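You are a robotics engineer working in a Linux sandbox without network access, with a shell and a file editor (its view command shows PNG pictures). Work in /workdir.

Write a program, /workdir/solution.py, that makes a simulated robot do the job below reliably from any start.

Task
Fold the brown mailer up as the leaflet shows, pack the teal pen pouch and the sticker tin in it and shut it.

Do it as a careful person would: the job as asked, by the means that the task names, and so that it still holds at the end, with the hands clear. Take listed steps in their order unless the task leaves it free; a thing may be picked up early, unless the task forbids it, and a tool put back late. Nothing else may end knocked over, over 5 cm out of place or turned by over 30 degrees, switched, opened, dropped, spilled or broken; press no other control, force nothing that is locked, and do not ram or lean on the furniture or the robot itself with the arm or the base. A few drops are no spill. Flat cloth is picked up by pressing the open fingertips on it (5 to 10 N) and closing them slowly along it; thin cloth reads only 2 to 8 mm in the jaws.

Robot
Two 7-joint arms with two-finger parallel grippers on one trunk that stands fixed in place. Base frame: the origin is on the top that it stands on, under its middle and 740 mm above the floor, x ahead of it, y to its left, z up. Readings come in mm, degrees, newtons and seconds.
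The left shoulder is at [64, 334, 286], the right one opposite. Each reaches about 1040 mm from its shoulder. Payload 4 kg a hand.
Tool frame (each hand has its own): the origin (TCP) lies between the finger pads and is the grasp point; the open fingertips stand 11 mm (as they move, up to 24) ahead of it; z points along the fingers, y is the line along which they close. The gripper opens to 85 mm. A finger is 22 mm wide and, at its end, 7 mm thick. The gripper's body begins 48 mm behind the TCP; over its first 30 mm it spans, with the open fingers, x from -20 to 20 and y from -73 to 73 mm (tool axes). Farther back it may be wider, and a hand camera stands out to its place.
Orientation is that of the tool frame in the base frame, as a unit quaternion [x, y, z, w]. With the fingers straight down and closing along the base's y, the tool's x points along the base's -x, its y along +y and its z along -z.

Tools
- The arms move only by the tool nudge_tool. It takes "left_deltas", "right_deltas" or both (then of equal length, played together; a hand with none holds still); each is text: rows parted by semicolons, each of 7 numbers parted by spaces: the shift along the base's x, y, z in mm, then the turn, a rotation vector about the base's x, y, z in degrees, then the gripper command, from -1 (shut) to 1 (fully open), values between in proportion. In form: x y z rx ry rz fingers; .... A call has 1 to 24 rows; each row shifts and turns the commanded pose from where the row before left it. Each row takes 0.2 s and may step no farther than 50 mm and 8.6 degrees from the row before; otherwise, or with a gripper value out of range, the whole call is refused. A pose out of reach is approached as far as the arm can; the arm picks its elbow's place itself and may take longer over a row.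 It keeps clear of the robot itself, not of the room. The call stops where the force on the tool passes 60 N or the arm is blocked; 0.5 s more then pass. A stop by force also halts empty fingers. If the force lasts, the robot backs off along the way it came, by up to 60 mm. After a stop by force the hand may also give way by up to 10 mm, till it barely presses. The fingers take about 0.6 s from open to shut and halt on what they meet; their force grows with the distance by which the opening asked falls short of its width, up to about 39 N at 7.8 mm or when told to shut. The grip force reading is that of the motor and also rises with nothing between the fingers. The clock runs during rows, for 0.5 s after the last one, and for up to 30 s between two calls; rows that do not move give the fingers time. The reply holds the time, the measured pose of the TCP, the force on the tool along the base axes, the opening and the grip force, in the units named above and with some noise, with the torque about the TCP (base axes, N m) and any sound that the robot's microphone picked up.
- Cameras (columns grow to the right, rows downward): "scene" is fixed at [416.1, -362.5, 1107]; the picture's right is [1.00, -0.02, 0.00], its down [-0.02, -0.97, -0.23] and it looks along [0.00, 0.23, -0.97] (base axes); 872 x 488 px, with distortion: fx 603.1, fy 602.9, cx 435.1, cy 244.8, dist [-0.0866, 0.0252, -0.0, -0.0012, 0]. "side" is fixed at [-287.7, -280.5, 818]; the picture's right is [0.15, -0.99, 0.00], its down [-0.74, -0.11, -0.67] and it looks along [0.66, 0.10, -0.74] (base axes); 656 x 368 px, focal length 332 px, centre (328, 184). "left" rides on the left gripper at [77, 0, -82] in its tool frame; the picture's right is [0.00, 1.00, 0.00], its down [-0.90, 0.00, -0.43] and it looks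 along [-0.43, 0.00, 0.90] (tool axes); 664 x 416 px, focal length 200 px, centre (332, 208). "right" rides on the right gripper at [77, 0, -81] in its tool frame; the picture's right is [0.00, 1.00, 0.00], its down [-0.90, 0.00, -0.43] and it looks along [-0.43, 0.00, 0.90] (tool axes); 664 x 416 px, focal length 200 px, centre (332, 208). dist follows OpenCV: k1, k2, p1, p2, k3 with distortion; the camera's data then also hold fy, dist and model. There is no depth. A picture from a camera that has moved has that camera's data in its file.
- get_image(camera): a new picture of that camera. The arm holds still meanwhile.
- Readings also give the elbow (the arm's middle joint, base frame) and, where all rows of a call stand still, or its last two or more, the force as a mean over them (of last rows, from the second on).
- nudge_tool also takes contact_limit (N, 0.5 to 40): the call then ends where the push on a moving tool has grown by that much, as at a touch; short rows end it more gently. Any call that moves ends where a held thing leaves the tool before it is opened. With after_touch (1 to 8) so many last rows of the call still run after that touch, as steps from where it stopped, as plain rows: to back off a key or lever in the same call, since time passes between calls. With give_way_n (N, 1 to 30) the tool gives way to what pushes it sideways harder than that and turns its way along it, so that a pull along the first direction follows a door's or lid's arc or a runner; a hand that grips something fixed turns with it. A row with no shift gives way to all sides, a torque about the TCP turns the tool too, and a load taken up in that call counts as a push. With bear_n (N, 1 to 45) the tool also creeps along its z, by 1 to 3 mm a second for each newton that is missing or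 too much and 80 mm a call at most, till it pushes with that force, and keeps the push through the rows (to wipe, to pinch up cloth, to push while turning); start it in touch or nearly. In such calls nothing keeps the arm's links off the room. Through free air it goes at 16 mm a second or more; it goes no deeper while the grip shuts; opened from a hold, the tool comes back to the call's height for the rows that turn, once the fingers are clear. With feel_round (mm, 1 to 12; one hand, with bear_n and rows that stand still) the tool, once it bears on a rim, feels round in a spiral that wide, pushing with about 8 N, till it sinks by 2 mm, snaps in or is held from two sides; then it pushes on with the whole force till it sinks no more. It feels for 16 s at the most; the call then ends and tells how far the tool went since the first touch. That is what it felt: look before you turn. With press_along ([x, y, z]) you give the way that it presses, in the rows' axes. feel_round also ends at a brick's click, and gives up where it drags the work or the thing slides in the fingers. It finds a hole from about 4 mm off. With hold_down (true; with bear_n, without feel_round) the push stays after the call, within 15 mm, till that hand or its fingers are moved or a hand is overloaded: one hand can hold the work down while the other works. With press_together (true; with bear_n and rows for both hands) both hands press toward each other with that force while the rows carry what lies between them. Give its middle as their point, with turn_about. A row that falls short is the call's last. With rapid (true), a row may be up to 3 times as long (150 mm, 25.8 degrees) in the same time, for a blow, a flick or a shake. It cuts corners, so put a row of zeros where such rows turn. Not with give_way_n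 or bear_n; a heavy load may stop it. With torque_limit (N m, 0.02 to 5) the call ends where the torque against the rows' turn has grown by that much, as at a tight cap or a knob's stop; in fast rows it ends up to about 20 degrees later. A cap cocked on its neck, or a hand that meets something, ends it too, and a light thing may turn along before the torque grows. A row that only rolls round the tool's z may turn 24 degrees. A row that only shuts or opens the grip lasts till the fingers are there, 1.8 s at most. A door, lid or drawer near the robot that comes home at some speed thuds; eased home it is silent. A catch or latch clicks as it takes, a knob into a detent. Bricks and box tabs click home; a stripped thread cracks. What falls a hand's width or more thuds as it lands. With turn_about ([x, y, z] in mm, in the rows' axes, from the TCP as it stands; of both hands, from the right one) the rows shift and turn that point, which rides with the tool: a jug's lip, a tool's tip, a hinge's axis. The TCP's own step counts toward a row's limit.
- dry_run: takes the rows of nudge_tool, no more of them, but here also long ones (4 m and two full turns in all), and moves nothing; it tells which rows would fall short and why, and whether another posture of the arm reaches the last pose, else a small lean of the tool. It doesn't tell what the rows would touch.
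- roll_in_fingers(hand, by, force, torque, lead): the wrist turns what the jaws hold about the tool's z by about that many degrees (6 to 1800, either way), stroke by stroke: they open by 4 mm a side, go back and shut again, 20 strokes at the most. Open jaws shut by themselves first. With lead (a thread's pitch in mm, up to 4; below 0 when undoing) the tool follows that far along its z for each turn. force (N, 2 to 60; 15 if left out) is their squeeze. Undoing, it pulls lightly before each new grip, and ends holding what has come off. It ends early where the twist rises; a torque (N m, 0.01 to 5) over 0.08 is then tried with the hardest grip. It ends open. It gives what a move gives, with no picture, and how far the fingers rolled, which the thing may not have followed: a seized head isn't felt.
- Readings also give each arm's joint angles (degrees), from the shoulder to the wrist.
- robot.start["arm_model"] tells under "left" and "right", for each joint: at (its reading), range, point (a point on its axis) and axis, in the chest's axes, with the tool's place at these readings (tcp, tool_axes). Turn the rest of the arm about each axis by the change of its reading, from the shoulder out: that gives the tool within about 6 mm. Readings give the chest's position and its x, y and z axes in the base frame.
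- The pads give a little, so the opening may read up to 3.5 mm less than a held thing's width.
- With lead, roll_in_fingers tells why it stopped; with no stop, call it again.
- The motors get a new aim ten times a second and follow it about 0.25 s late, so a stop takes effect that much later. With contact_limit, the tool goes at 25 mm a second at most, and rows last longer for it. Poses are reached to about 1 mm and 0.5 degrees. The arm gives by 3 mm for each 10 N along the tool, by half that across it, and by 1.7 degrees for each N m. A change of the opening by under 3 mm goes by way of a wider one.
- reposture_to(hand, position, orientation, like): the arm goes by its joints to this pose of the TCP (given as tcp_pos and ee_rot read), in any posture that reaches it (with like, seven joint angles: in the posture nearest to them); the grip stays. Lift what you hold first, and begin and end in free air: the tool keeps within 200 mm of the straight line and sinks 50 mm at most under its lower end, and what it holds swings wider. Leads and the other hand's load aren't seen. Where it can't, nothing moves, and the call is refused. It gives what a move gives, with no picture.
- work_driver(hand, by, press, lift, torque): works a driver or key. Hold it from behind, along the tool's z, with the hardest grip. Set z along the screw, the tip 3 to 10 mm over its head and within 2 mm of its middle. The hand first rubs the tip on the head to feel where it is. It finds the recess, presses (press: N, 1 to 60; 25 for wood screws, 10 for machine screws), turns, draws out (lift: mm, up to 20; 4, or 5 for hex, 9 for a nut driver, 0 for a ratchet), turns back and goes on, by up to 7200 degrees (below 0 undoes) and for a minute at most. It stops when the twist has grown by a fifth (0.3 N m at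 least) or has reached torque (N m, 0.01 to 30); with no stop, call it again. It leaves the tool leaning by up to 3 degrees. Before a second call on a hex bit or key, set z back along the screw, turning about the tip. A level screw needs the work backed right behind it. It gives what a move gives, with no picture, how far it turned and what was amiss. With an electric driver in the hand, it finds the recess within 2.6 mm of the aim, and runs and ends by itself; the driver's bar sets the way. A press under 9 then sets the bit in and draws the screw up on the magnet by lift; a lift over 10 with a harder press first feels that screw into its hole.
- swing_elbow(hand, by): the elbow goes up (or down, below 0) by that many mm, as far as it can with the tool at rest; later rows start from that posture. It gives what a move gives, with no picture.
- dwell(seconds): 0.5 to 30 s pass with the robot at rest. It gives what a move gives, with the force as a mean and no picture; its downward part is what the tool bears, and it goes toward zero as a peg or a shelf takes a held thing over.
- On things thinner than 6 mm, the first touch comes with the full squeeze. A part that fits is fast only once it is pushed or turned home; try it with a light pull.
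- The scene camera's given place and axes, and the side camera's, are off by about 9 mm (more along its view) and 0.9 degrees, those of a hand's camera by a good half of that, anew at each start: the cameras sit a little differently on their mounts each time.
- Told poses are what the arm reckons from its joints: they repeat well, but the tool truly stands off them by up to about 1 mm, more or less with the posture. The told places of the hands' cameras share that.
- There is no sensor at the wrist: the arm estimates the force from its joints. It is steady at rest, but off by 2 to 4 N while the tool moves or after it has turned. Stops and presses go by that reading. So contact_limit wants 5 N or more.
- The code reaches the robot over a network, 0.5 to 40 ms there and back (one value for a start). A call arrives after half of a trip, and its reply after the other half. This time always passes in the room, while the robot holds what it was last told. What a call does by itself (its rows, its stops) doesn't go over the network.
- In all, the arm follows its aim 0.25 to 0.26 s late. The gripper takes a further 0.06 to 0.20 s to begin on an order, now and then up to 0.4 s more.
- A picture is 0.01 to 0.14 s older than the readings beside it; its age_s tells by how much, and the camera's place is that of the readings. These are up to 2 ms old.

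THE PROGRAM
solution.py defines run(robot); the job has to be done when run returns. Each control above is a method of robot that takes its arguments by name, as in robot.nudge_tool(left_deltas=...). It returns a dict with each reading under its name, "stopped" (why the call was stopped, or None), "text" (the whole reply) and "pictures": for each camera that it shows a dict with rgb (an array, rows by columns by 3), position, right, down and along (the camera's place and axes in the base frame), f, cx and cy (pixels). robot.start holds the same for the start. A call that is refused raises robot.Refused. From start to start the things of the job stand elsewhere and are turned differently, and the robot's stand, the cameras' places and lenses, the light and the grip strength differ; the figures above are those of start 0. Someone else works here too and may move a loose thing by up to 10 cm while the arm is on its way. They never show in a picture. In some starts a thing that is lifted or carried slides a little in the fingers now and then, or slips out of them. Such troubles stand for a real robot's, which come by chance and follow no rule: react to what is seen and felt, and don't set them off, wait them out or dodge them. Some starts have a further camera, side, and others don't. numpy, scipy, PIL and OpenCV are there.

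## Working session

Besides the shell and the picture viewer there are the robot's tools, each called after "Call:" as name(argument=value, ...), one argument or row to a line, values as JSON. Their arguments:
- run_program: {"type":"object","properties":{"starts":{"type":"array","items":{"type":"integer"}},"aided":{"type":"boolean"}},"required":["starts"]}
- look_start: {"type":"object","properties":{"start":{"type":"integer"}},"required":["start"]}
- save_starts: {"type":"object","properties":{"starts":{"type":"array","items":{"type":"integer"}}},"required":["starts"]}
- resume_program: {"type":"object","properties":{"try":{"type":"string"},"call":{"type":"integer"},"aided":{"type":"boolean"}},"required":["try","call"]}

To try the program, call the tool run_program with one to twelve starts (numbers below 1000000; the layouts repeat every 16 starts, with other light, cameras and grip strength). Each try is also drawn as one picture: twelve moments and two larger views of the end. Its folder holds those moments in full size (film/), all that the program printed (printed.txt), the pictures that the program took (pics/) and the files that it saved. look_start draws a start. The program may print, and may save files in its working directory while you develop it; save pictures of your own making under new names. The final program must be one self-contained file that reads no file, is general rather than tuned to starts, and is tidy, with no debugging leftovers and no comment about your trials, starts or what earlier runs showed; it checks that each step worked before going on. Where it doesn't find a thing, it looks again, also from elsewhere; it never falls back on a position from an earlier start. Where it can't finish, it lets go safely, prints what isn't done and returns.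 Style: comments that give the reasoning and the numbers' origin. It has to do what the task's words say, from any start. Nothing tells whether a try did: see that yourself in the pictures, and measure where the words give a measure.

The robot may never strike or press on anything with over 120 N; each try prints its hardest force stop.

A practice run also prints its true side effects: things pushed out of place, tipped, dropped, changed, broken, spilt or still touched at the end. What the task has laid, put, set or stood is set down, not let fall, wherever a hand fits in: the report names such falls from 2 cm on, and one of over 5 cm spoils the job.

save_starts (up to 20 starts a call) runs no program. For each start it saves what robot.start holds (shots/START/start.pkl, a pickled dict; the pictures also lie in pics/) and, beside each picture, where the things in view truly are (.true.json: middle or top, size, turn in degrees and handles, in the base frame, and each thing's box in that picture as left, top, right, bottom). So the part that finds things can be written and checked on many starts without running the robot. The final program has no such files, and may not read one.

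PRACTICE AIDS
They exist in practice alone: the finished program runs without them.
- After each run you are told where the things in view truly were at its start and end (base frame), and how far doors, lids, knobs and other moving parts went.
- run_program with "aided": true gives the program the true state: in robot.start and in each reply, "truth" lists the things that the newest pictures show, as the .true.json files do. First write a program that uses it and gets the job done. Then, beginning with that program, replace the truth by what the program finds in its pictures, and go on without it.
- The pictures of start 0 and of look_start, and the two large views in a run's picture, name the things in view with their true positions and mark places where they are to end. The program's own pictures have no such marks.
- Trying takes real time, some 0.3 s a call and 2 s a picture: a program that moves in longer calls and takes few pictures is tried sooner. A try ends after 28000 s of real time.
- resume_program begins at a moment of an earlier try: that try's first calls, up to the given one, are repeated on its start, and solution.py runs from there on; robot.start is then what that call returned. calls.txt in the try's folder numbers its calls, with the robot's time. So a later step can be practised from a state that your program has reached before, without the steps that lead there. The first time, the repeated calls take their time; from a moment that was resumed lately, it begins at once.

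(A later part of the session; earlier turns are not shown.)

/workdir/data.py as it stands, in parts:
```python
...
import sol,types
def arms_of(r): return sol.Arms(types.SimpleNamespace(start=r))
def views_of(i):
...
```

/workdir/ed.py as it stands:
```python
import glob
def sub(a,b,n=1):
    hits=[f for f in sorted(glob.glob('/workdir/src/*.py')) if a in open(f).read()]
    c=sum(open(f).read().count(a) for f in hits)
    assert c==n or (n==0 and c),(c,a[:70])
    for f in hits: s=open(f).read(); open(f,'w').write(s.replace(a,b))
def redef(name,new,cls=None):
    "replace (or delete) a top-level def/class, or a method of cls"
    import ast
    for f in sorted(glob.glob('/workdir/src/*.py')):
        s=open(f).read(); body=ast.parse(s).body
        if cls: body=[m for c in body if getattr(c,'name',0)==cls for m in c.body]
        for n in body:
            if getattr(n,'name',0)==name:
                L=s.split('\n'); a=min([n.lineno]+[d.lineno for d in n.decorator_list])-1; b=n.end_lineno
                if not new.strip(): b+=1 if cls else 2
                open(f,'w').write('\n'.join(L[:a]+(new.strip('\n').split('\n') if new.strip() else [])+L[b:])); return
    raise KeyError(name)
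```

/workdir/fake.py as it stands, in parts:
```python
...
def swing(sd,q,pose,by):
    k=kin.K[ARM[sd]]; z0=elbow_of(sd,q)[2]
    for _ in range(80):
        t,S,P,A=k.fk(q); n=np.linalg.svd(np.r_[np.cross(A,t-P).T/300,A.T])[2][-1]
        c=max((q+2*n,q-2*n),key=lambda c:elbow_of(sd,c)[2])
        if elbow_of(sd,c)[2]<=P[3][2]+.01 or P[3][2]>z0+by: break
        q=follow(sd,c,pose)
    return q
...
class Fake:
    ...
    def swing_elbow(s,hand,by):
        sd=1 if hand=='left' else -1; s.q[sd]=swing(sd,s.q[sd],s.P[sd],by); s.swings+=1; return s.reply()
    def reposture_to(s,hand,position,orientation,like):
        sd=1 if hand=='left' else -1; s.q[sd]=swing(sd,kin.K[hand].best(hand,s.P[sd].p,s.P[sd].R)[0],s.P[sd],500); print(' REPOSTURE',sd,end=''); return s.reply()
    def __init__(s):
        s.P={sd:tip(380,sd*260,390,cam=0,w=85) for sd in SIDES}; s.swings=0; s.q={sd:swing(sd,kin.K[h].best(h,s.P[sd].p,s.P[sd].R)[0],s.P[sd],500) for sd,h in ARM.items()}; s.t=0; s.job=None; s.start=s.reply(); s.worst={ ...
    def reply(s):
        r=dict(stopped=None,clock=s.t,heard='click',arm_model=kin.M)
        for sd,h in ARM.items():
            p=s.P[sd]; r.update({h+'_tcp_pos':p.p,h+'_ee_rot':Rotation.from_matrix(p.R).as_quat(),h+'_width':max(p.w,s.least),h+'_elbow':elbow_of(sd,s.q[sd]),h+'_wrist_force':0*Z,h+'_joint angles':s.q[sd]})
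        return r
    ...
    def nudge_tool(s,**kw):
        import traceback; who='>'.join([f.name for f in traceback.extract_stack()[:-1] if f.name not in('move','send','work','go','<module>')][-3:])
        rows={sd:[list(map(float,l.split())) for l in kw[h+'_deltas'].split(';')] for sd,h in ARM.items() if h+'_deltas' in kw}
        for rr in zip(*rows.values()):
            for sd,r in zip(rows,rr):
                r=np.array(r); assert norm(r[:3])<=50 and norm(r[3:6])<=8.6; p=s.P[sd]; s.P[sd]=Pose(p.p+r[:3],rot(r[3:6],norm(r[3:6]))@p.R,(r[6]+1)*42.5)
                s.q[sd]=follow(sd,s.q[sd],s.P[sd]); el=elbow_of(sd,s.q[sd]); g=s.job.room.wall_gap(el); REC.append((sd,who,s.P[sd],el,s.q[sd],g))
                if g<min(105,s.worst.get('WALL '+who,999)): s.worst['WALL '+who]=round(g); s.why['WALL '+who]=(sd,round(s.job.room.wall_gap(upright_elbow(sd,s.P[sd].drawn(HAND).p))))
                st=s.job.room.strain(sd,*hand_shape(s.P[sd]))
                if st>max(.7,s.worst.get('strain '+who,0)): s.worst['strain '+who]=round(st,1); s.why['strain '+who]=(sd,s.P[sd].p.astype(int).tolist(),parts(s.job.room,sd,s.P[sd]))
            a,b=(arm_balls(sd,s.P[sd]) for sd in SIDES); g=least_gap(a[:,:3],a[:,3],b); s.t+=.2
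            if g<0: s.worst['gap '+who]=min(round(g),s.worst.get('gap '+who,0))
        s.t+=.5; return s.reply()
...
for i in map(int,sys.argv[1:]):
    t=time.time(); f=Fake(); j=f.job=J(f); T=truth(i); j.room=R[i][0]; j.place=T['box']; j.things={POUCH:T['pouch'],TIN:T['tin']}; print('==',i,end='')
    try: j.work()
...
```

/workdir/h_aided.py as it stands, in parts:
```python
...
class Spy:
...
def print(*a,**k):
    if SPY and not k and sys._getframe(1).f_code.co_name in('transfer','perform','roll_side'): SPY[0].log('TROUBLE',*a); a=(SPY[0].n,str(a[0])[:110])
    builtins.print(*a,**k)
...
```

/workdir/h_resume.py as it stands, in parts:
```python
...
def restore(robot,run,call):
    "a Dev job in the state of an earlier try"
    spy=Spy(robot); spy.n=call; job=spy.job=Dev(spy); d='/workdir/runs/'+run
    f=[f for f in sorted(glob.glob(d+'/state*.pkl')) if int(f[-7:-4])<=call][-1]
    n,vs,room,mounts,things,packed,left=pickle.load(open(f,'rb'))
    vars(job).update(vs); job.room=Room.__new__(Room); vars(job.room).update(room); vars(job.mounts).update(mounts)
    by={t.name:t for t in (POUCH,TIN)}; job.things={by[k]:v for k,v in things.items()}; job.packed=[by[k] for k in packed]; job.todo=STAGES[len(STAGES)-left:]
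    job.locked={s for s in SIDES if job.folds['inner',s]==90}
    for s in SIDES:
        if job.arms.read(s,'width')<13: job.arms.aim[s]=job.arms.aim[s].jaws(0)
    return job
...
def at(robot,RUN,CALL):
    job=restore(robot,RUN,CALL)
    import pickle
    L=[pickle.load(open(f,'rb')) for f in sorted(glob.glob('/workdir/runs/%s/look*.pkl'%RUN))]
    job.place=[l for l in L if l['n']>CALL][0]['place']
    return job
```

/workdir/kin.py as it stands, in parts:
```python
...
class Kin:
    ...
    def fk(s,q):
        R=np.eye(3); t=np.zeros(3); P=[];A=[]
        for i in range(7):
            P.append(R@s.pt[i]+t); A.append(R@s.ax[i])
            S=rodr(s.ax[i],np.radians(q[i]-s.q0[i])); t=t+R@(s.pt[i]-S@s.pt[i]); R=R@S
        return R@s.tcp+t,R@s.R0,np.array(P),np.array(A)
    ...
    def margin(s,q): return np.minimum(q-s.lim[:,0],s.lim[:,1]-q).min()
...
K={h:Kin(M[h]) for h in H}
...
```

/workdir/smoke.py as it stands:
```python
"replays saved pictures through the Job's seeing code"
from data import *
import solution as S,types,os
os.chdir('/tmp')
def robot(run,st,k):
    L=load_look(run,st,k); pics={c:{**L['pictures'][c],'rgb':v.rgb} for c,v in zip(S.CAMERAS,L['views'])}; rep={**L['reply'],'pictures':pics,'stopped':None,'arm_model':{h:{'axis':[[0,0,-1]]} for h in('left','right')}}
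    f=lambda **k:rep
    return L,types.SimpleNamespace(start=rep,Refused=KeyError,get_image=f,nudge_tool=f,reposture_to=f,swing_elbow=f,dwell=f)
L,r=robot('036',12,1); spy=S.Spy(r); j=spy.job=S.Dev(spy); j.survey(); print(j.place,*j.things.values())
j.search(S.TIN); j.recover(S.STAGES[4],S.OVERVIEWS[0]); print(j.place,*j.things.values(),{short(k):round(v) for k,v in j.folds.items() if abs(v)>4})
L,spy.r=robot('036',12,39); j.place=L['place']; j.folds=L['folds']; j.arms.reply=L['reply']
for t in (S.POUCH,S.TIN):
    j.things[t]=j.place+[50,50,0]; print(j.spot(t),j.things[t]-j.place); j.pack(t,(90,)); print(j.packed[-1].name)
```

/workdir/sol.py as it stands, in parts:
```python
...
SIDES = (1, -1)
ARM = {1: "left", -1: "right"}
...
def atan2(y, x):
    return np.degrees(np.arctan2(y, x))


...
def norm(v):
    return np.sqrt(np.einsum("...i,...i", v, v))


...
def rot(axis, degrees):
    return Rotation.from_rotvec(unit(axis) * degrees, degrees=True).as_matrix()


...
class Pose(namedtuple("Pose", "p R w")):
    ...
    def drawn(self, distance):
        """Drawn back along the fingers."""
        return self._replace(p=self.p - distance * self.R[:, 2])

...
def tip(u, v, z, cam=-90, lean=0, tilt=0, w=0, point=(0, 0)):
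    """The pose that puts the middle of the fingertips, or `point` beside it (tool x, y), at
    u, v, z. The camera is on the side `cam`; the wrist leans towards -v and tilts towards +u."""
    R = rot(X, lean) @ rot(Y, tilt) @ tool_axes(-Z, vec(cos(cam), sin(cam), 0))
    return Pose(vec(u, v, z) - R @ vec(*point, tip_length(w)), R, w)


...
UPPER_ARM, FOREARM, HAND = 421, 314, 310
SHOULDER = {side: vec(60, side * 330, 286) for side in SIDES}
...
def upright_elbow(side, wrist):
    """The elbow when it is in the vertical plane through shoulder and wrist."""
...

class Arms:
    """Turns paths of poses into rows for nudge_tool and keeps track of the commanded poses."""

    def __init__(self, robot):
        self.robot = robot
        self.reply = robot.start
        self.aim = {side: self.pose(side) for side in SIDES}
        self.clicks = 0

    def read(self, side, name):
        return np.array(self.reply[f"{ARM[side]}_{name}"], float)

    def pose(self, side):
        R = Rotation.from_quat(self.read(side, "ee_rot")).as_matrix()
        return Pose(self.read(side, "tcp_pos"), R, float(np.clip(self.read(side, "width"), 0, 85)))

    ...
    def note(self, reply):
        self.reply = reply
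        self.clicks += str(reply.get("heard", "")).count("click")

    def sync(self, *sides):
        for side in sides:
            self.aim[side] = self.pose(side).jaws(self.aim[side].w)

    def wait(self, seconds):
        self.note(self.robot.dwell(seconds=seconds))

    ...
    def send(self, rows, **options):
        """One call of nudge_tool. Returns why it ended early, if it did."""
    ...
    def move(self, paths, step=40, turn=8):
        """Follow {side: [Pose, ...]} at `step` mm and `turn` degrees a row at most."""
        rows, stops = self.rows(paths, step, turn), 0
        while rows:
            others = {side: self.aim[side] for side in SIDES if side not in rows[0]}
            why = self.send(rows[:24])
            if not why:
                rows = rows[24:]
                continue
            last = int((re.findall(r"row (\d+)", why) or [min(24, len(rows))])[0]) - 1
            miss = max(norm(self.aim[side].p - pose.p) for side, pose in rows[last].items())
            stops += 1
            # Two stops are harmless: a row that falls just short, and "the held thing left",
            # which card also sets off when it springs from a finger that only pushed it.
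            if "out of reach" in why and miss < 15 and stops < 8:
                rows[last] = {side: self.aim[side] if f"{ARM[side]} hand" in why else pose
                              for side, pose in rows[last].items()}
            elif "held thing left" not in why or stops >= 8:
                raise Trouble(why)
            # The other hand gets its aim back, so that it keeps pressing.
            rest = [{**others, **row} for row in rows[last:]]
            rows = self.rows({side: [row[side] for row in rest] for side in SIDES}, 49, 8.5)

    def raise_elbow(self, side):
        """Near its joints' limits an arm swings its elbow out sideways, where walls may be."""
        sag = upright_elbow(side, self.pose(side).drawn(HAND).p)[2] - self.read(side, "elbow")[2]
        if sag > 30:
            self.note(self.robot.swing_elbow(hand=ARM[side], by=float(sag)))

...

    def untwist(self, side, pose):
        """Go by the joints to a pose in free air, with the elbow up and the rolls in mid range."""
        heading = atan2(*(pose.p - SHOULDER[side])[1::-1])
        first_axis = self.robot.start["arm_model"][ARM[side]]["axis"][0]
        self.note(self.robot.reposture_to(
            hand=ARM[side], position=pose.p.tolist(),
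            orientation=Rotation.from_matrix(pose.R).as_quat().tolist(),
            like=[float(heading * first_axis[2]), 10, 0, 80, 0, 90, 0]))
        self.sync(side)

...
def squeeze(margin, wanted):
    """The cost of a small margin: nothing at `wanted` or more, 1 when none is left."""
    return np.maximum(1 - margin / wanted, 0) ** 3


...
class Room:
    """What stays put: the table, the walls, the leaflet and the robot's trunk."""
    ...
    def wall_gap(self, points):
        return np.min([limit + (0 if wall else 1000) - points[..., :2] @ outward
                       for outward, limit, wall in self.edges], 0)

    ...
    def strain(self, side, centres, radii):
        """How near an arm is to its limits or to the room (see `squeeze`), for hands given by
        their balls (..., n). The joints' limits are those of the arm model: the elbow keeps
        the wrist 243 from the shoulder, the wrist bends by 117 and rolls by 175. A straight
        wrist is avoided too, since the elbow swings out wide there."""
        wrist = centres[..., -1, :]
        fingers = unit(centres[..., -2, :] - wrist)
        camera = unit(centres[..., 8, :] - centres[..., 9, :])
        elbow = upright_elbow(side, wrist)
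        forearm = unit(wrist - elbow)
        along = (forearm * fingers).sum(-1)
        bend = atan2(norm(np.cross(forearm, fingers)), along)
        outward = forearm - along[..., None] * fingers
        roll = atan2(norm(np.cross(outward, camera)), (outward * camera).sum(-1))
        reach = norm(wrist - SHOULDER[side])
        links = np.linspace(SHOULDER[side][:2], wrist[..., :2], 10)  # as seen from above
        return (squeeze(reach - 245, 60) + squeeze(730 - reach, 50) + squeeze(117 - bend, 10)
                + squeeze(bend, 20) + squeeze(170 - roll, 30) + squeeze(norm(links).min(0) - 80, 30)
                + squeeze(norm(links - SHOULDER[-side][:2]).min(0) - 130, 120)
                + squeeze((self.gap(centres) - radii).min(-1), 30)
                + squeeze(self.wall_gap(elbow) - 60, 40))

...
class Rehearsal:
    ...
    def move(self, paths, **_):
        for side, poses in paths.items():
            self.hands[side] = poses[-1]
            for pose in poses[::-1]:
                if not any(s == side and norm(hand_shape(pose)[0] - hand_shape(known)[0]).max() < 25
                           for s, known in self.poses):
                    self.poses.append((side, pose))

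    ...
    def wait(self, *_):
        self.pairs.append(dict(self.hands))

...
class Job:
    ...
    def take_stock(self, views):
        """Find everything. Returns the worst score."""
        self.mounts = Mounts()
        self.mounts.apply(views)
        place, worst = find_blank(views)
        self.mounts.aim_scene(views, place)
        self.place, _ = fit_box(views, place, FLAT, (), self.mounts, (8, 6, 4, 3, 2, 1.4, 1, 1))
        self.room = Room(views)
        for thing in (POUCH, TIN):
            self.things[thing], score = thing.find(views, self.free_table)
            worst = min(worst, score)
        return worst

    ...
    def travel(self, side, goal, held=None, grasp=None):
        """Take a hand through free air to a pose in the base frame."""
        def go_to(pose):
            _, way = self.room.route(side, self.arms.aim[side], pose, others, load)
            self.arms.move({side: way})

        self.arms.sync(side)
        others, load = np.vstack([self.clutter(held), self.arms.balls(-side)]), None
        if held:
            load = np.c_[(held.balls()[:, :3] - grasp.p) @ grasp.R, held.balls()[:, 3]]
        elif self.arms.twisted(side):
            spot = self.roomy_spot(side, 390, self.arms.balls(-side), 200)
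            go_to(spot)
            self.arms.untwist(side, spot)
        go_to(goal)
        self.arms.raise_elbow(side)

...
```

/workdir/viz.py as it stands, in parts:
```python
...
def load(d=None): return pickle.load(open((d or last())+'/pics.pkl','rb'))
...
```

```bash
cd /workdir && python3 -c "
import pickle;M=pickle.load(open('shots/0/start.pkl','rb'));print(M['arm_model']['left']);print(M['chest position'],M['chest axes'])
for i in (1,2,5,9): M=pickle.load(open(f'shots/{i}/start.pkl','rb'));print(M['chest position'],M['chest axes'],M['arm_model']['left']['point'][0])"
cat > x2.py <<'E'

def run(robot):
    import kin
    job=at(robot,"054_start305",203); s=1; a=job.arms
    def fork(z, w, tilt=0, out=0): return tip(s * (100 + out), -5, z, lean=8, tilt=s * tilt, w=w, point=(0, -s * w / 2))
    def rep(t,s=1):
        print(t,a.reply['clock'],a.read(s,'joint angles').astype(int),a.read(s,'elbow').astype(int),upright_elbow(s,a.pose(s).drawn(HAND).p).astype(int),a.read(s,'tcp_pos'),a.read(1,'wrist_force'),a.read(-1,'wrist_force'),a.reply['stopped'])
    def repo(s,steps):
        k=kin.K[ARM[s]]; q=a.read(s,'joint angles')
        for _ in range(abs(steps)):
            t,S,P,A=k.fk(q); n=np.linalg.svd(np.r_[np.cross(A,t-P).T/300,A.T])[2][-1]
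            q=min((q+2*n,q-2*n),key=lambda c:np.sign(steps)*k.fk(c)[2][3][1])
        p=a.aim[s]; a.note(job.robot.reposture_to(hand=ARM[s],position=p.p.tolist(),orientation=Rotation.from_matrix(p.R).as_quat().tolist(),like=q.tolist())); print(q.astype(int)); rep('repo',s)
    job.move({s:[fork(125,46,15,110)]}); rep('a')
    a.note(job.robot.swing_elbow(hand='left',by=100)); rep('swing')
    a.note(job.robot.swing_elbow(hand='left',by=100)); rep('swing')
    repo(1,20)
    job.move({s:[tip(220,0,20)]}); job.move({s:[tip(220,0,-4)]},step=4); rep('pressed')
    repo(1,8); a.wait(1); rep('wait')
    a.note(job.robot.swing_elbow(hand='left',by=100)); rep('swing')
E
./mk h_aided.py h_resume.py x2.py
```

```text
{'at': [41.98, 22.47, -4.27, 91.22, 1.79, 66.38, 133.4], 'range': [[-175.0, 175.0], [-126.0, 126.0], [-175.0, 175.0], [2.0, 145.0], [-175.0, 175.0], [-117.0, 117.0], [-175.0, 175.0]], 'point': [[60.0, 330.0, -128.3], [63.6, 334.0, 0.0], [127.6, 284.9, 194.4], [182.8, 226.7, 389.0], [309.4, 83.5, 305.7], [375.9, 12.8, 263.2], [375.8, 12.7, 95.8]], 'axis': [[0.0, 0.0, -1.0], [0.6689, 0.7434, 0.0], [0.2841, -0.2557, 0.9241], [0.7182, 0.6953, -0.0284], [0.629, -0.6661, -0.4007], [0.7271, 0.6866, 0.0001], [0.0001, 0.0001, -1.0]], 'slides': [False, False, False, False, False, False, False], 'tcp': [375.8, 12.7, -46.3], 'tool_axes': [[-1.0, 0.0007, -0.0001], [0.0007, 1.0, 0.0001], [0.0001, 0.0001, -1.0]]}
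[0.2, -0.0, 285.8] [[1.0, -0.0004, 0.0], [0.0004, 1.0, 0.0], [0.0, 0.0, 1.0]]
[0.1, 0.1, 285.9] [[1.0, 0.0, 0.0], [0.0, 1.0, 0.0], [0.0, 0.0, 1.0]] [60.0, 330.0, -128.3]
[0.1, -0.0, 285.7] [[1.0, 0.0, 0.0], [0.0, 1.0, 0.0], [0.0, 0.0, 1.0]] [60.0, 330.0, -128.3]
[0.0, 0.1, 285.9] [[1.0, -0.0002, 0.0], [0.0002, 1.0, 0.0], [0.0, 0.0, 1.0]] [60.0, 330.0, -128.3]
[-0.1, -0.1, 285.8] [[1.0, -0.0002, 0.0], [0.0002, 1.0, 0.0], [0.0, 0.0, 1.0]] [60.0, 330.0, -128.3]
```

Call:
resume_program(
  try="054_start305",
  call=203,
  aided=true,
)

```text
start 305: the program ran to its end; ended at 373 s after 9 calls; force stops 0; side effects: order box left back ear is still touched; picture: runs/058_start305/film.png
truly, at the start (base frame, mm): brown mailer middle [252.0, -183.0, 2.0], turned 125.0 degrees; teal pen pouch middle [182.0, -568.0, 11.0], turned -44.0 degrees; brown mailer inside top [249.0, -186.0, 3.0], turned 125.0 degrees; sticker tin middle [260.0, 86.0, 9.0], turned 59.0 degrees; brown mailer front wall middle [324.0, -133.0, 2.0], turned to 0.0 degrees (shut 90.0, open 0.0); brown mailer right front ear middle [255.0, -36.0, 2.0], turned to -0.0 degrees (shut 90.0, open 0.0); brown mailer left front ear middle [392.0, -233.0, 2.0], turned to -0.0 degrees (shut 90.0, open 0.0); brown mailer right outer wall middle [178.0, -77.0, 2.0], turned to -0.0 degrees (shut 90.0, open 0.0); brown mailer right wall top middle [158.0, -48.0, 2.0], turned to 0.0 degrees (shut 90.0, open 0.0); brown mailer right inner wall middle [139.0, -20.0, 2.0], turned to 0.0 degrees (shut 90.0, open 0.0); brown mailer left outer wall middle [326.0, -290.0, 2.0], turned to -0.0 degrees (shut 90.0, open 0.0); brown mailer back wall middle [180.0, -234.0, 2.0], turned to -0.0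 degrees (shut 90.0, open 0.0); brown mailer left wall top middle [346.0, -319.0, 2.0], turned to -0.0 degrees (shut 90.0, open 0.0); brown mailer right back ear middle [113.0, -134.0, 2.0], turned to 0.0 degrees (shut 90.0, open 0.0); brown mailer left inner wall middle [366.0, -347.0, 2.0], turned to -0.0 degrees (shut 90.0, open 0.0); brown mailer left back ear middle [249.0, -331.0, 2.0], turned to 0.0 degrees (shut 90.0, open 0.0)
truly, at the end (base frame, mm): brown mailer middle [356.0, -63.0, 2.0], turned 87.0 degrees; teal pen pouch middle [182.0, -568.0, 11.0], turned -44.0 degrees; brown mailer inside top [352.0, -63.0, 3.0], turned 87.0 degrees; sticker tin middle [285.0, 262.0, 9.0], turned -43.0 degrees; brown mailer left back ear middle [320.0, -155.0, 31.0], turned to 92.4 degrees (shut 90.0, open 0.0); brown mailer left front ear middle [384.0, -160.0, 33.0], turned to 89.8 degrees (shut 90.0, open 0.0); brown mailer left outer wall middle [349.0, -193.0, 2.0], turned to 0.2 degrees (shut 90.0, open 0.0); brown mailer right wall top middle [362.0, 80.0, 50.0], turned to 48.4 degrees (shut 90.0, open 0.0); brown mailer left wall top middle [348.0, -228.0, 2.0], turned to -0.0 degrees (shut 90.0, open 0.0); brown mailer left lid wing middle [294.0, -171.0, 120.0], turned to 0.2 degrees (shut 90.0, open 0.0); brown mailer right outer wall middle [361.0, 58.0, 24.0], turned to 44.8 degrees (shut 90.0, open 0.0); brown mailer back wall middle [300.0, -60.0, 33.0], turned to 90.7 degrees (shut 90.0, open 0.0); brown mailer right inner wall middle [362.0, 68.0, 82.0], turned to 18.6 degrees (shut 90.0, open 0.0); brown mailer left inner wall middle [346.0, -262.0, 2.0], turned to -0.0 degrees (shut 90.0, open 0.0); brown mailer front wall middle [413.0, -66.0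, 33.0], turned to 87.5 degrees (shut 90.0, open 0.0); brown mailer lid middle [299.0, -60.0, 119.0], turned to -1.4 degrees (shut 90.0, open 0.0)
truly, parts that move: brown mailer front wall turns from 90 (shut) to 0 (open) degrees: 0 at the start, 0 to 87.5 on the way, 87.5 at the end; brown mailer right front ear turns from 90 (shut) to 0 (open) degrees: -0 at the start, -0 to -0 on the way, -0 at the end; brown mailer left front ear turns from 90 (shut) to 0 (open) degrees: -0 at the start, -0 to 89.8 on the way, 89.8 at the end; brown mailer right outer wall turns from 90 (shut) to 0 (open) degrees: -0 at the start, -0 to 44.8 on the way, 44.8 at the end; brown mailer right wall top turns from 90 (shut) to 0 (open) degrees: 0 at the start, 0 to 48.4 on the way, 48.4 at the end; brown mailer right inner wall turns from 90 (shut) to 0 (open) degrees: 0 at the start, 0 to 18.6 on the way, 18.6 at the end; brown mailer left outer wall turns from 90 (shut) to 0 (open) degrees: -0 at the start, -0 to 0.2 on the way, 0.2 at the end; brown mailer back wall turns from 90 (shut) to 0 (open) degrees: -0 at the start, -0 to 90.7 on the way, 90.7 at the end
a 363.4 [  3  23 -19 113 -12  46 -11] [229 325 671] [210 279 675] [371.5 131.4 151.8] [ 5.2 -1.6 -0.1] [ 1.8  3.1 14.2] None
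swing 364.2 [  3  23 -19 113 -12  46 -11] [229 325 671] [211 278 675] [371.3 131.4 151.6] [ 5.2 -1.8 -0.2] [ 1.8  3.2 14.2] None
swing 365.0 [  3  23 -19 113 -12  46 -11] [229 325 671] [211 279 675] [371.4 131.4 151.7] [ 5.1 -2.   0. ] [ 1.9  3.3 14. ] None
[ 24  22   7 114 -25  50   2]
repo 367.0 [ 23  22   6 113 -24  50   1] [209 271 674] [213 278 674] [371.9 131.  151.8] [ 4.5 -2.1  1.3] [ 2.   3.2 14. ] None
pressed 369.9 [ 36  35  10 125 -17  20  -9] [259 188 628] [272 210 629] [364.6 157.4  23.8] [ 4.8 -1.1 10.9] [ 2.   3.4 13.6] None
[ 41  35  16 125 -26  22   0]
repo 370.9 [ 40  35  14 125 -24  21  -2] [253 175 626] [272 210 629] [364.7 157.4  23.8] [ 4.9 -1.  11.3] [ 2.1  3.4 13.7] None
wait 372.5 [ 40  35  14 125 -24  21  -2] [253 175 626] [272 210 629] [364.7 157.3  23.8] [ 4.8 -1.  11.5] [ 2.1  3.4 13.6] None
swing 373.3 [ 40  35  14 125 -24  21  -2] [253 175 626] [272 210 629] [364.7 157.3  23.8] [ 5.  -1.1 11.5] [ 2.2  3.6 13.7] None
```

```bash
cd /workdir && cat > e.py <<'E'
from ed import *
sub('''class Arms:
    """Turns paths''','''class Links:
    """One arm's model. For each step of the tool the robot turns the joints as little as it
    can. That lets the elbow drift sideways by 150 mm and more, in a way that can be foretold."""

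    def __init__(self, start, side):
        model = start["arm_model"][ARM[side]]
        self.zero, self.range, self.axes = (np.array(model[key]) for key in ("at", "range", "axis"))
        self.points = np.vstack([model["point"], model["tcp"]]) + start["chest position"]
        self.tool = np.transpose(model["tool_axes"])

    def posed(self, angles):
        """The joints' points and the TCP, the joints' axes, and the tool's orientation."""
        points, axes, R = self.points.copy(), self.axes.copy(), self.tool
        for k, angle in enumerate(angles - self.zero):
            turn = rot(axes[k], angle)
            points[k:] = points[k] + (points[k:] - points[k]) @ turn.T
            axes[k:], R = axes[k:] @ turn.T, turn @ R
        return points, axes, R

    def elbow(self, angles):
        return self.posed(angles)[0][3]

    def follow(self, angles, pose):
        """The joint angles near `angles` that put the tool at `pose`."""
        for _ in range(2):
            points, axes, R = self.posed(angles)
            slopes = np.c_[np.cross(axes, points[-1] - points[:-1]), HAND * axes].T
            miss = np.r_[pose.p - points[-1], HAND * Rotation.from_matrix(pose.R @ R.T).as_rotvec()]
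            angles = angles + np.degrees(np.linalg.lstsq(slopes, miss, rcond=0.02)[0])
        return angles

    def swings(self, angles, pose, sense):
        """Postures for the same pose, with the upper arm rolled ever farther in one sense."""
        postures = [angles]
        for _ in range(40):
            angles = self.follow(angles + 7 * sense * np.eye(7)[2], pose)
            if ((angles < self.range[:, 0] + 3) | (angles > self.range[:, 1] - 3)).any():
                break
            postures.append(angles)
        return postures


class Arms:
    """Turns paths''')
sub('''        self.clicks = 0

    def read''','''        self.links = {side: Links(robot.start, side) for side in SIDES}
        self.wall_gap = lambda point: np.inf  # until the room has been seen
        self.clicks = 0

    def read''')
sub('''            why = self.send(rows[:24])
            if not why:
                rows = rows[24:]
                continue
            last = int((re.findall(r"row (\\d+)", why) or [min(24, len(rows))])[0]) - 1
''','''            count = self.mind_walls(rows[:24])
            why = self.send(rows[:count])
            if not why:
                rows = rows[count:]
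                continue
            last = int((re.findall(r"row (\\d+)", why) or [count])[0]) - 1
''')
redef('raise_elbow','''
    def mind_walls(self, rows):
        """Swing an elbow aside if these rows would take it within 110 of a wall (it touches at
        80). Returns how many of the rows may go before that has to be done again."""
        def clear(side):
            angles = self.read(side, "joint angles")
            for number, row in enumerate(rows):
                angles = self.links[side].follow(angles, row[side])
                if self.wall_gap(self.links[side].elbow(angles)) < 110:
                    return number
            return len(rows)

        for side in rows[0]:
            if clear(side) < len(rows):
                self.place_elbow(side)
                rows = rows[:max(2, clear(side))]
        return len(rows)

    def place_elbow(self, side, tolerance=10):
        """With the tool at rest, bring the elbow up, and 200 from any wall if that can be done."""
        def cost(angles):
            elbow = links.elbow(angles)
            return norm(elbow - upright) + 2.5 * max(0, 200 - self.wall_gap(elbow))

        links, pose, now = self.links[side], self.aim[side], self.read(side, "joint angles")
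        upright = upright_elbow(side, pose.drawn(HAND).p)
        ways = [links.swings(now, pose, sense) for sense in SIDES]
        way = min((way[:np.argmin(list(map(cost, way))) + 1] for way in ways), key=lambda w: cost(w[-1]))
        if cost(way[-1]) < cost(now) - tolerance:
            with suppress(self.robot.Refused):
                for angles in way[:0:-3][::-1]:  # short steps keep the tool within about 1 mm
                    self.reposture(side, pose, angles)

    def reposture(self, side, pose, angles):
        self.note(self.robot.reposture_to(
            hand=ARM[side], position=pose.p.tolist(), like=list(map(float, angles)),
            orientation=Rotation.from_matrix(pose.R).as_quat().tolist()))
''',cls='Arms')
redef('untwist','''
    def untwist(self, side, pose):
        """Go by the joints to a pose in free air, with the elbow up and the rolls in mid range."""
        heading = atan2(*(pose.p - SHOULDER[side])[1::-1])
        self.reposture(side, pose, (heading * self.links[side].axes[0, 2], 10, 0, 80, 0, 90, 0))
        self.sync(side)
''',cls='Arms')
sub("self.arms.raise_elbow(side)","self.arms.place_elbow(side, tolerance=80)")
sub('''        self.room = Room(views)
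''','''        self.room = Room(views)
        self.arms.wall_gap = self.room.wall_gap
''')
sub("squeeze(self.wall_gap(elbow) - 60, 40))","squeeze(self.wall_gap(elbow) - 70, 90))")
E
python3 e.py; ./mk h_aided.py
python3 - <<'E'
s=open('/workdir/fake.py').read()
s=s.replace("""sd=1 if hand=='left' else -1; s.q[sd]=swing(sd,kin.K[hand].best""","""sd=1 if hand=='left' else -1
        if like[1]!=10:
            s.swings+=1; s.t+=1; d=norm(kin.K[hand].fk((s.q[sd]+like)/2)[0]-s.P[sd].p); s.q[sd]=follow(sd,np.array(like),s.P[sd]); import traceback; k='swing '+[f.name for f in traceback.extract_stack()[:-3] if f.name not in('move','mind_walls')][-1]; s.worst[k]=s.worst.get(k,0)+1; s.worst['dev']=max(s.worst.get('dev',0),round(d,1)); return s.reply()
        s.q[sd]=swing(sd,kin.K[hand].best""")
s=s.replace("arm_model=kin.M)","arm_model=kin.M,**{'chest position':[0,0,285.8]})").replace("j.room=R[i][0];","j.room=R[i][0]; j.arms.wall_gap=j.room.wall_gap;")
s=s.replace("                if g<min(105","""                m=kin.K[ARM[sd]].margin(s.q[sd])
                if m<min(-4,s.worst.get('LIMIT '+who,0)): s.worst['LIMIT '+who]=round(m); s.why['LIMIT '+who]=(sd,s.q[sd].astype(int).tolist())
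                if g<min(105""")
open('/workdir/fake.py','w').write(s)
s=open('/workdir/data.py').read()
s=s.replace("def arms_of(r): return sol.Arms(types.SimpleNamespace(start=r))","MODEL={k:v for k,v in pickle.load(open('/workdir/shots/0/start.pkl','rb')).items() if k in('arm_model','chest position')}\ndef arms_of(r): return sol.Arms(types.SimpleNamespace(start={**MODEL,**r}))")
open('/workdir/data.py','w').write(s)
s=open('/workdir/smoke.py').read()
s=s.replace("'arm_model':{h:{'axis':[[0,0,-1]]} for h in('left','right')}}","**MODEL}")
open('/workdir/smoke.py','w').write(s)
s=open('/workdir/h_resume.py').read()
s=s.replace("    spy=Spy(robot); spy.n=call;","    robot.start.setdefault('arm_model',pickle.load(open('/workdir/shots/0/start.pkl','rb'))['arm_model'])\n    spy=Spy(robot); spy.n=call;").replace("    by={t.name","    job.arms.wall_gap=job.room.wall_gap\n    by={t.name")
open('/workdir/h_resume.py','w').write(s)
E
time ./fk "1 13 0 11" "9 2 14 3"
```

```text
 1 T0.2 S 12 [324 -60 100] S 8 [348 -60 90] S 6 [312 -140 100] T0.0 T0.0 598s sim, 36s cpu, 65 swings {'swing travel': (53.0,), 'dev': (1.1,), 'swing sweep': (10.0,), 'swing lock_side': (2.0,)}
 13 T0.3 S 12 [324 -60 100] S 8 [348 -60 90] S 6 [312 -140 100] T0.0 T0.0 577s sim, 33s cpu, 50 swings {'swing travel': (38.0,), 'dev': (1.1,), 'swing sweep': (10.0,), 'swing lock_side': (2.0,)}
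 0 S 12 [432 -240 80] S 9 [432 -240 100] T0.4 T0.1 T0.1 S 3 [324 -160 100] 574s sim, 33s cpu, 47 swings {'swing travel': (47.0,), 'dev': (1.1,)}
 11 S 12 [324 -60 100] S 8 [348 -60 90] S 6 [312 -140 100] T0.3 T0.1 560s sim, 29s cpu, 43 swings {'swing travel': (30.0,), 'dev': (1.1,), 'swing sweep': (11.0,), 'swing lock_side': (2.0,)}
 9 T0.7 S 12 [312 -60 80] S 10 [324 60 90] S 8 [276 40 50] S 6 [312 -140 100] T0.0 T0.0 609s sim, 40s cpu, 51 swings {'swing travel': (41.0,), 'dev': (1.0,), 'swing go_to': (5.0,), 'swing lock_side': (5.0,)}
 2 T0.9 S 12 [408 240 100] S 9 [408 240 80] T0.0 S 4 [324 160 80] T0.0 597s sim, 39s cpu, 72 swings {'swing travel': (72.0,), 'dev': (1.1,), 'strain perform>prepare>slide': (1.1, -1, [148, -73, 22], 'gap-1')}
 14 T0.7 S 12 [180 0 130] S 11 [336 -80 100] S 9 [312 -60 120] S 7 [300 -120 90] S 5 [288 -60 80] T0.1 T0.0 S 2 [288 -160 90] REPOSTURE -1 710s sim, 40s cpu, 122 swings {'swing travel': (102.0,), 'dev': (1.0,), 'swing go_to': (12.0,), 'swing sweep': (2.0,), 'swing lock_side': (5.0,), 'strain perform>fold_wings>pinch': (1.0, -1, [231, -286, 160], 'near3'), 'strain perform>fold_wings': (1.0, 1, [361, -48, 156], 'gap0'), 'swing fold_wings': (1.0,), 'WALL perform>fold_wings': (80.0, -1, 140), 'WALL perform>fold_wings>let_go': (97.0, -1, 174), 'WALL reach>travel>go_to': (80.0, -1, 140)}
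 3 T0.3 S 11 [348 -20 90] S 6 [312 -140 100] T0.0 T0.3 563s sim, 28s cpu, 41 swings {'swing travel': (36.0,), 'dev': (1.1,), 'swing lock_side': (5.0,)}
real	2m27.988s
user	4m23.493s
sys	0m12.319s
```

```bash
cd /workdir && cat > e.py <<'E'
from ed import *
redef('swings','''
    def swings(self, angles, pose, sense):
        """Postures for the same pose, with the upper arm rolled ever farther in one sense."""
        low, high = np.minimum(self.range[:, 0] + 5, angles - 2), np.maximum(self.range[:, 1] - 5, angles + 2)
        postures = []
        while len(postures) < 40 and ((low < angles) & (angles < high)).all():
            postures.append(angles)
            angles = self.follow(angles + 7 * sense * np.eye(7)[2], pose)
        return postures
''',cls='Links')
redef('place_elbow','''
    def place_elbow(self, side):
        """With the tool at rest, bring a stray elbow up, and 200 from any wall if that can be done."""
        def cost(angles):
            elbow = links.elbow(angles)
            return norm(elbow - upright) + 2.5 * max(0, 200 - self.wall_gap(elbow))

        links, pose, now = self.links[side], self.aim[side], self.read(side, "joint angles")
        upright = upright_elbow(side, pose.drawn(HAND).p)
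        if norm(links.elbow(now) - upright) < 100 and self.wall_gap(links.elbow(now)) > 185:
            return
        ways = [links.swings(now, pose, sense) for sense in SIDES]
        way = min((way[:np.argmin(list(map(cost, way))) + 1] for way in ways), key=lambda w: cost(w[-1]))
        with suppress(self.robot.Refused):
            for angles in way[:0:-3][::-1]:  # short steps keep the tool within about 1 mm
                self.reposture(side, pose, angles)
''',cls='Arms')
sub("place_elbow(side, tolerance=80)","place_elbow(side)")
E
python3 e.py; ./mk h_aided.py; time ./fk "1 13 0 4 5 6 7 8" "9 2 14 10 11 12 15 3"
```

```text
 1 T0.2 S 12 [324 -60 100] S 8 [348 -60 90] S 6 [312 -140 100] T0.0 T0.0 584s sim, 32s cpu, 51 swings {'swing travel': (38.0,), 'dev': (1.1,), 'swing sweep': (11.0,), 'swing lock_side': (2.0,)}
 13 T0.3 S 12 [324 -60 100] S 8 [348 -60 90] S 6 [312 -140 100] T0.0 T0.0 577s sim, 31s cpu, 50 swings {'swing travel': (38.0,), 'dev': (1.1,), 'swing sweep': (10.0,), 'swing lock_side': (2.0,)}
 0 S 12 [432 -240 80] S 9 [432 -240 100] T0.4 T0.1 T0.1 S 3 [324 -160 100] 545s sim, 30s cpu, 18 swings {'swing travel': (18.0,), 'dev': (1.0,)}
 4 T0.2 T0.6 S 12 [300 -40 70] S 10 [348 0 90] S 5 [288 40 80] T0.0 T0.1 580s sim, 24s cpu, 45 swings {'swing travel': (39.0,), 'dev': (0.8,), 'swing bend_side': (6.0,)}
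 5 T0.5 S 11 [348 -20 90] S 6 [312 -140 100] T0.0 T0.1 549s sim, 24s cpu, 42 swings {'swing travel': (42.0,), 'dev': (1.1,)}
 6 T1.1 S 12 [264 -40 70] S 10 [288 80 90] S 8 [240 20 40] S 6 [288 140 90] T0.3 T0.2 T0.0 S 2 [288 0 90] 624s sim, 32s cpu, 32 swings {'swing travel': (32.0,), 'dev': (0.9,)}
 7 S 12 [264 -40 70] S 10 [288 80 90] T0.4 S 8 [240 20 40] S 6 [288 140 90] T0.5 T0.1 T0.0 S 2 [288 0 90] 632s sim, 33s cpu, 39 swings {'swing travel': (39.0,), 'dev': (0.9,)}
 8 T1.8 T1.0 T0.5 S 11 [264 -40 70] S 10 [288 80 90] S 8 [240 20 40] S 6 [288 140 90] T0.0 T0.0 S 2 [288 0 90] 650s sim, 36s cpu, 36 swings {'strain pick>travel>go_to': (0.9, 1, [148, -270, 101], 'other28 gap7'), 'strain transfer>transfer>pick': (0.9, 1, [148, -270, 101], 'other28 gap7'), 'swing travel': (36.0,), 'dev': (1.0,)}
 9 T0.7 S 12 [312 -60 80] S 10 [324 60 90] S 8 [276 40 50] S 6 [312 -140 100] T0.0 T0.0 615s sim, 37s cpu, 55 swings {'swing travel': (44.0,), 'dev': (1.0,), 'swing go_to': (5.0,), 'swing sweep': (2.0,), 'swing lock_side': (4.0,)}
 2 T0.9 S 12 [408 240 100] S 9 [408 240 80] T0.0 S 4 [324 160 80] T0.0 611s sim, 35s cpu, 86 swings {'swing travel': (86.0,), 'dev': (1.1,), 'strain perform>prepare>slide': (1.1, -1, [148, -73, 22], 'gap-1')}
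 14 T0.7 S 12 [180 0 130] S 11 [336 -80 100] S 9 [312 -60 120] S 7 [300 -120 90] S 5 [288 -60 80] T0.1 T0.0 S 2 [288 -160 90] REPOSTURE -1 698s sim, 37s cpu, 114 swings {'swing travel': (93.0,), 'dev': (1.0,), 'swing sweep': (2.0,), 'swing lock_side': (3.0,), 'swing go_to': (7.0,), 'strain perform>fold_wings>pinch': (1.0, -1, [231, -286, 160], 'near3'), 'swing fold_wings': (9.0,), 'strain perform>fold_wings': (1.0, 1, [361, -48, 156], 'gap0')}
 10 S 12 [348 -20 90] T0.4 S 6 [324 -160 100] T0.0 T0.1 535s sim, 24s cpu, 29 swings {'swing travel': (29.0,), 'dev': (1.0,)}
 11 S 12 [324 -60 100] S 8 [348 -60 90] S 6 [312 -140 100] T0.3 T0.1 560s sim, 27s cpu, 43 swings {'swing travel': (30.0,), 'dev': (1.1,), 'swing sweep': (11.0,), 'swing lock_side': (2.0,)}
 12 T0.3 S 11 [348 0 90] S 5 [288 40 80] T0.6 T0.0 535s sim, 27s cpu, 28 swings {'swing travel': (28.0,), 'dev': (0.9,)}
 15 T1.5 T0.5 S 11 [348 -20 90] S 6 [312 -140 100] T0.0 T0.0 590s sim, 29s cpu, 52 swings {'swing travel': (52.0,), 'dev': (1.0,)}
 3 T0.3 S 11 [348 -20 90] S 6 [312 -140 100] T0.0 T0.3 549s sim, 26s cpu, 27 swings {'swing travel': (22.0,), 'dev': (0.9,), 'swing lock_side': (5.0,)}
real	4m2.870s
user	7m38.636s
sys	0m20.334s
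```

```bash
cd /workdir && python3 - <<'E'
import pickle,sol,numpy as np
R=pickle.load(open('/tmp/rec1.pkl','rb'))
r=[x for x in R if x[0]==1 and ('bend_side' in x[1] or 'lock_side' in x[1])]
print(' '.join('%s%d:%d/%d'%(x[1].split('>')[-1][0],x[2].p[2],x[5],x[4][5]) for x in r[:130:2]))
E
python3 smoke.py
```

```text
s94:204/40 s35:227/20 s23:235/15 s23:239/15 s22:243/16 s35:130/13 s50:116/18 s63:122/24 s76:129/29 l85:152/35 l94:170/41 s67:189/32 s23:218/15 s23:222/15 s23:225/15 s29:173/13 s42:194/25 s56:204/30 s68:212/34 b79:210/38 b90:202/42 b100:195/44 b108:191/45 b113:194/45 b116:205/45 b118:215/45 b113:235/44 b109:256/45 b95:291/45 b80:324/46 b65:353/46 b112:334/56 b158:318/65 b160:293/63 b162:269/61 l162:249/58 l160:232/54 l158:215/51 l156:201/49 l154:187/47 l152:176/47 l113:170/40 l76:192/39 l78:176/39 l80:162/40 l79:172/39 l77:182/38 l76:193/36 l73:219/35 l70:247/35 l67:276/37 l64:303/41 l61:329/44 l58:355/49 d46:357/47 d34:359/45 d37:356/45 l38:354/45 l36:355/45 l67:342/49 p101:329/54 p98:330/53 p90:334/52 p83:337/51 p75:340/50
[238.8 118.1 115.8] [ 198. -292.   10.] [249. 366.   0.]
[239.2 117.7 115.8] [ 198. -292.   10.] [249. 366.   0.] {}
True [-8.  -5.  94.2]
pen pouch
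True [ -7.   -4.  -80.8]
sticker tin
```

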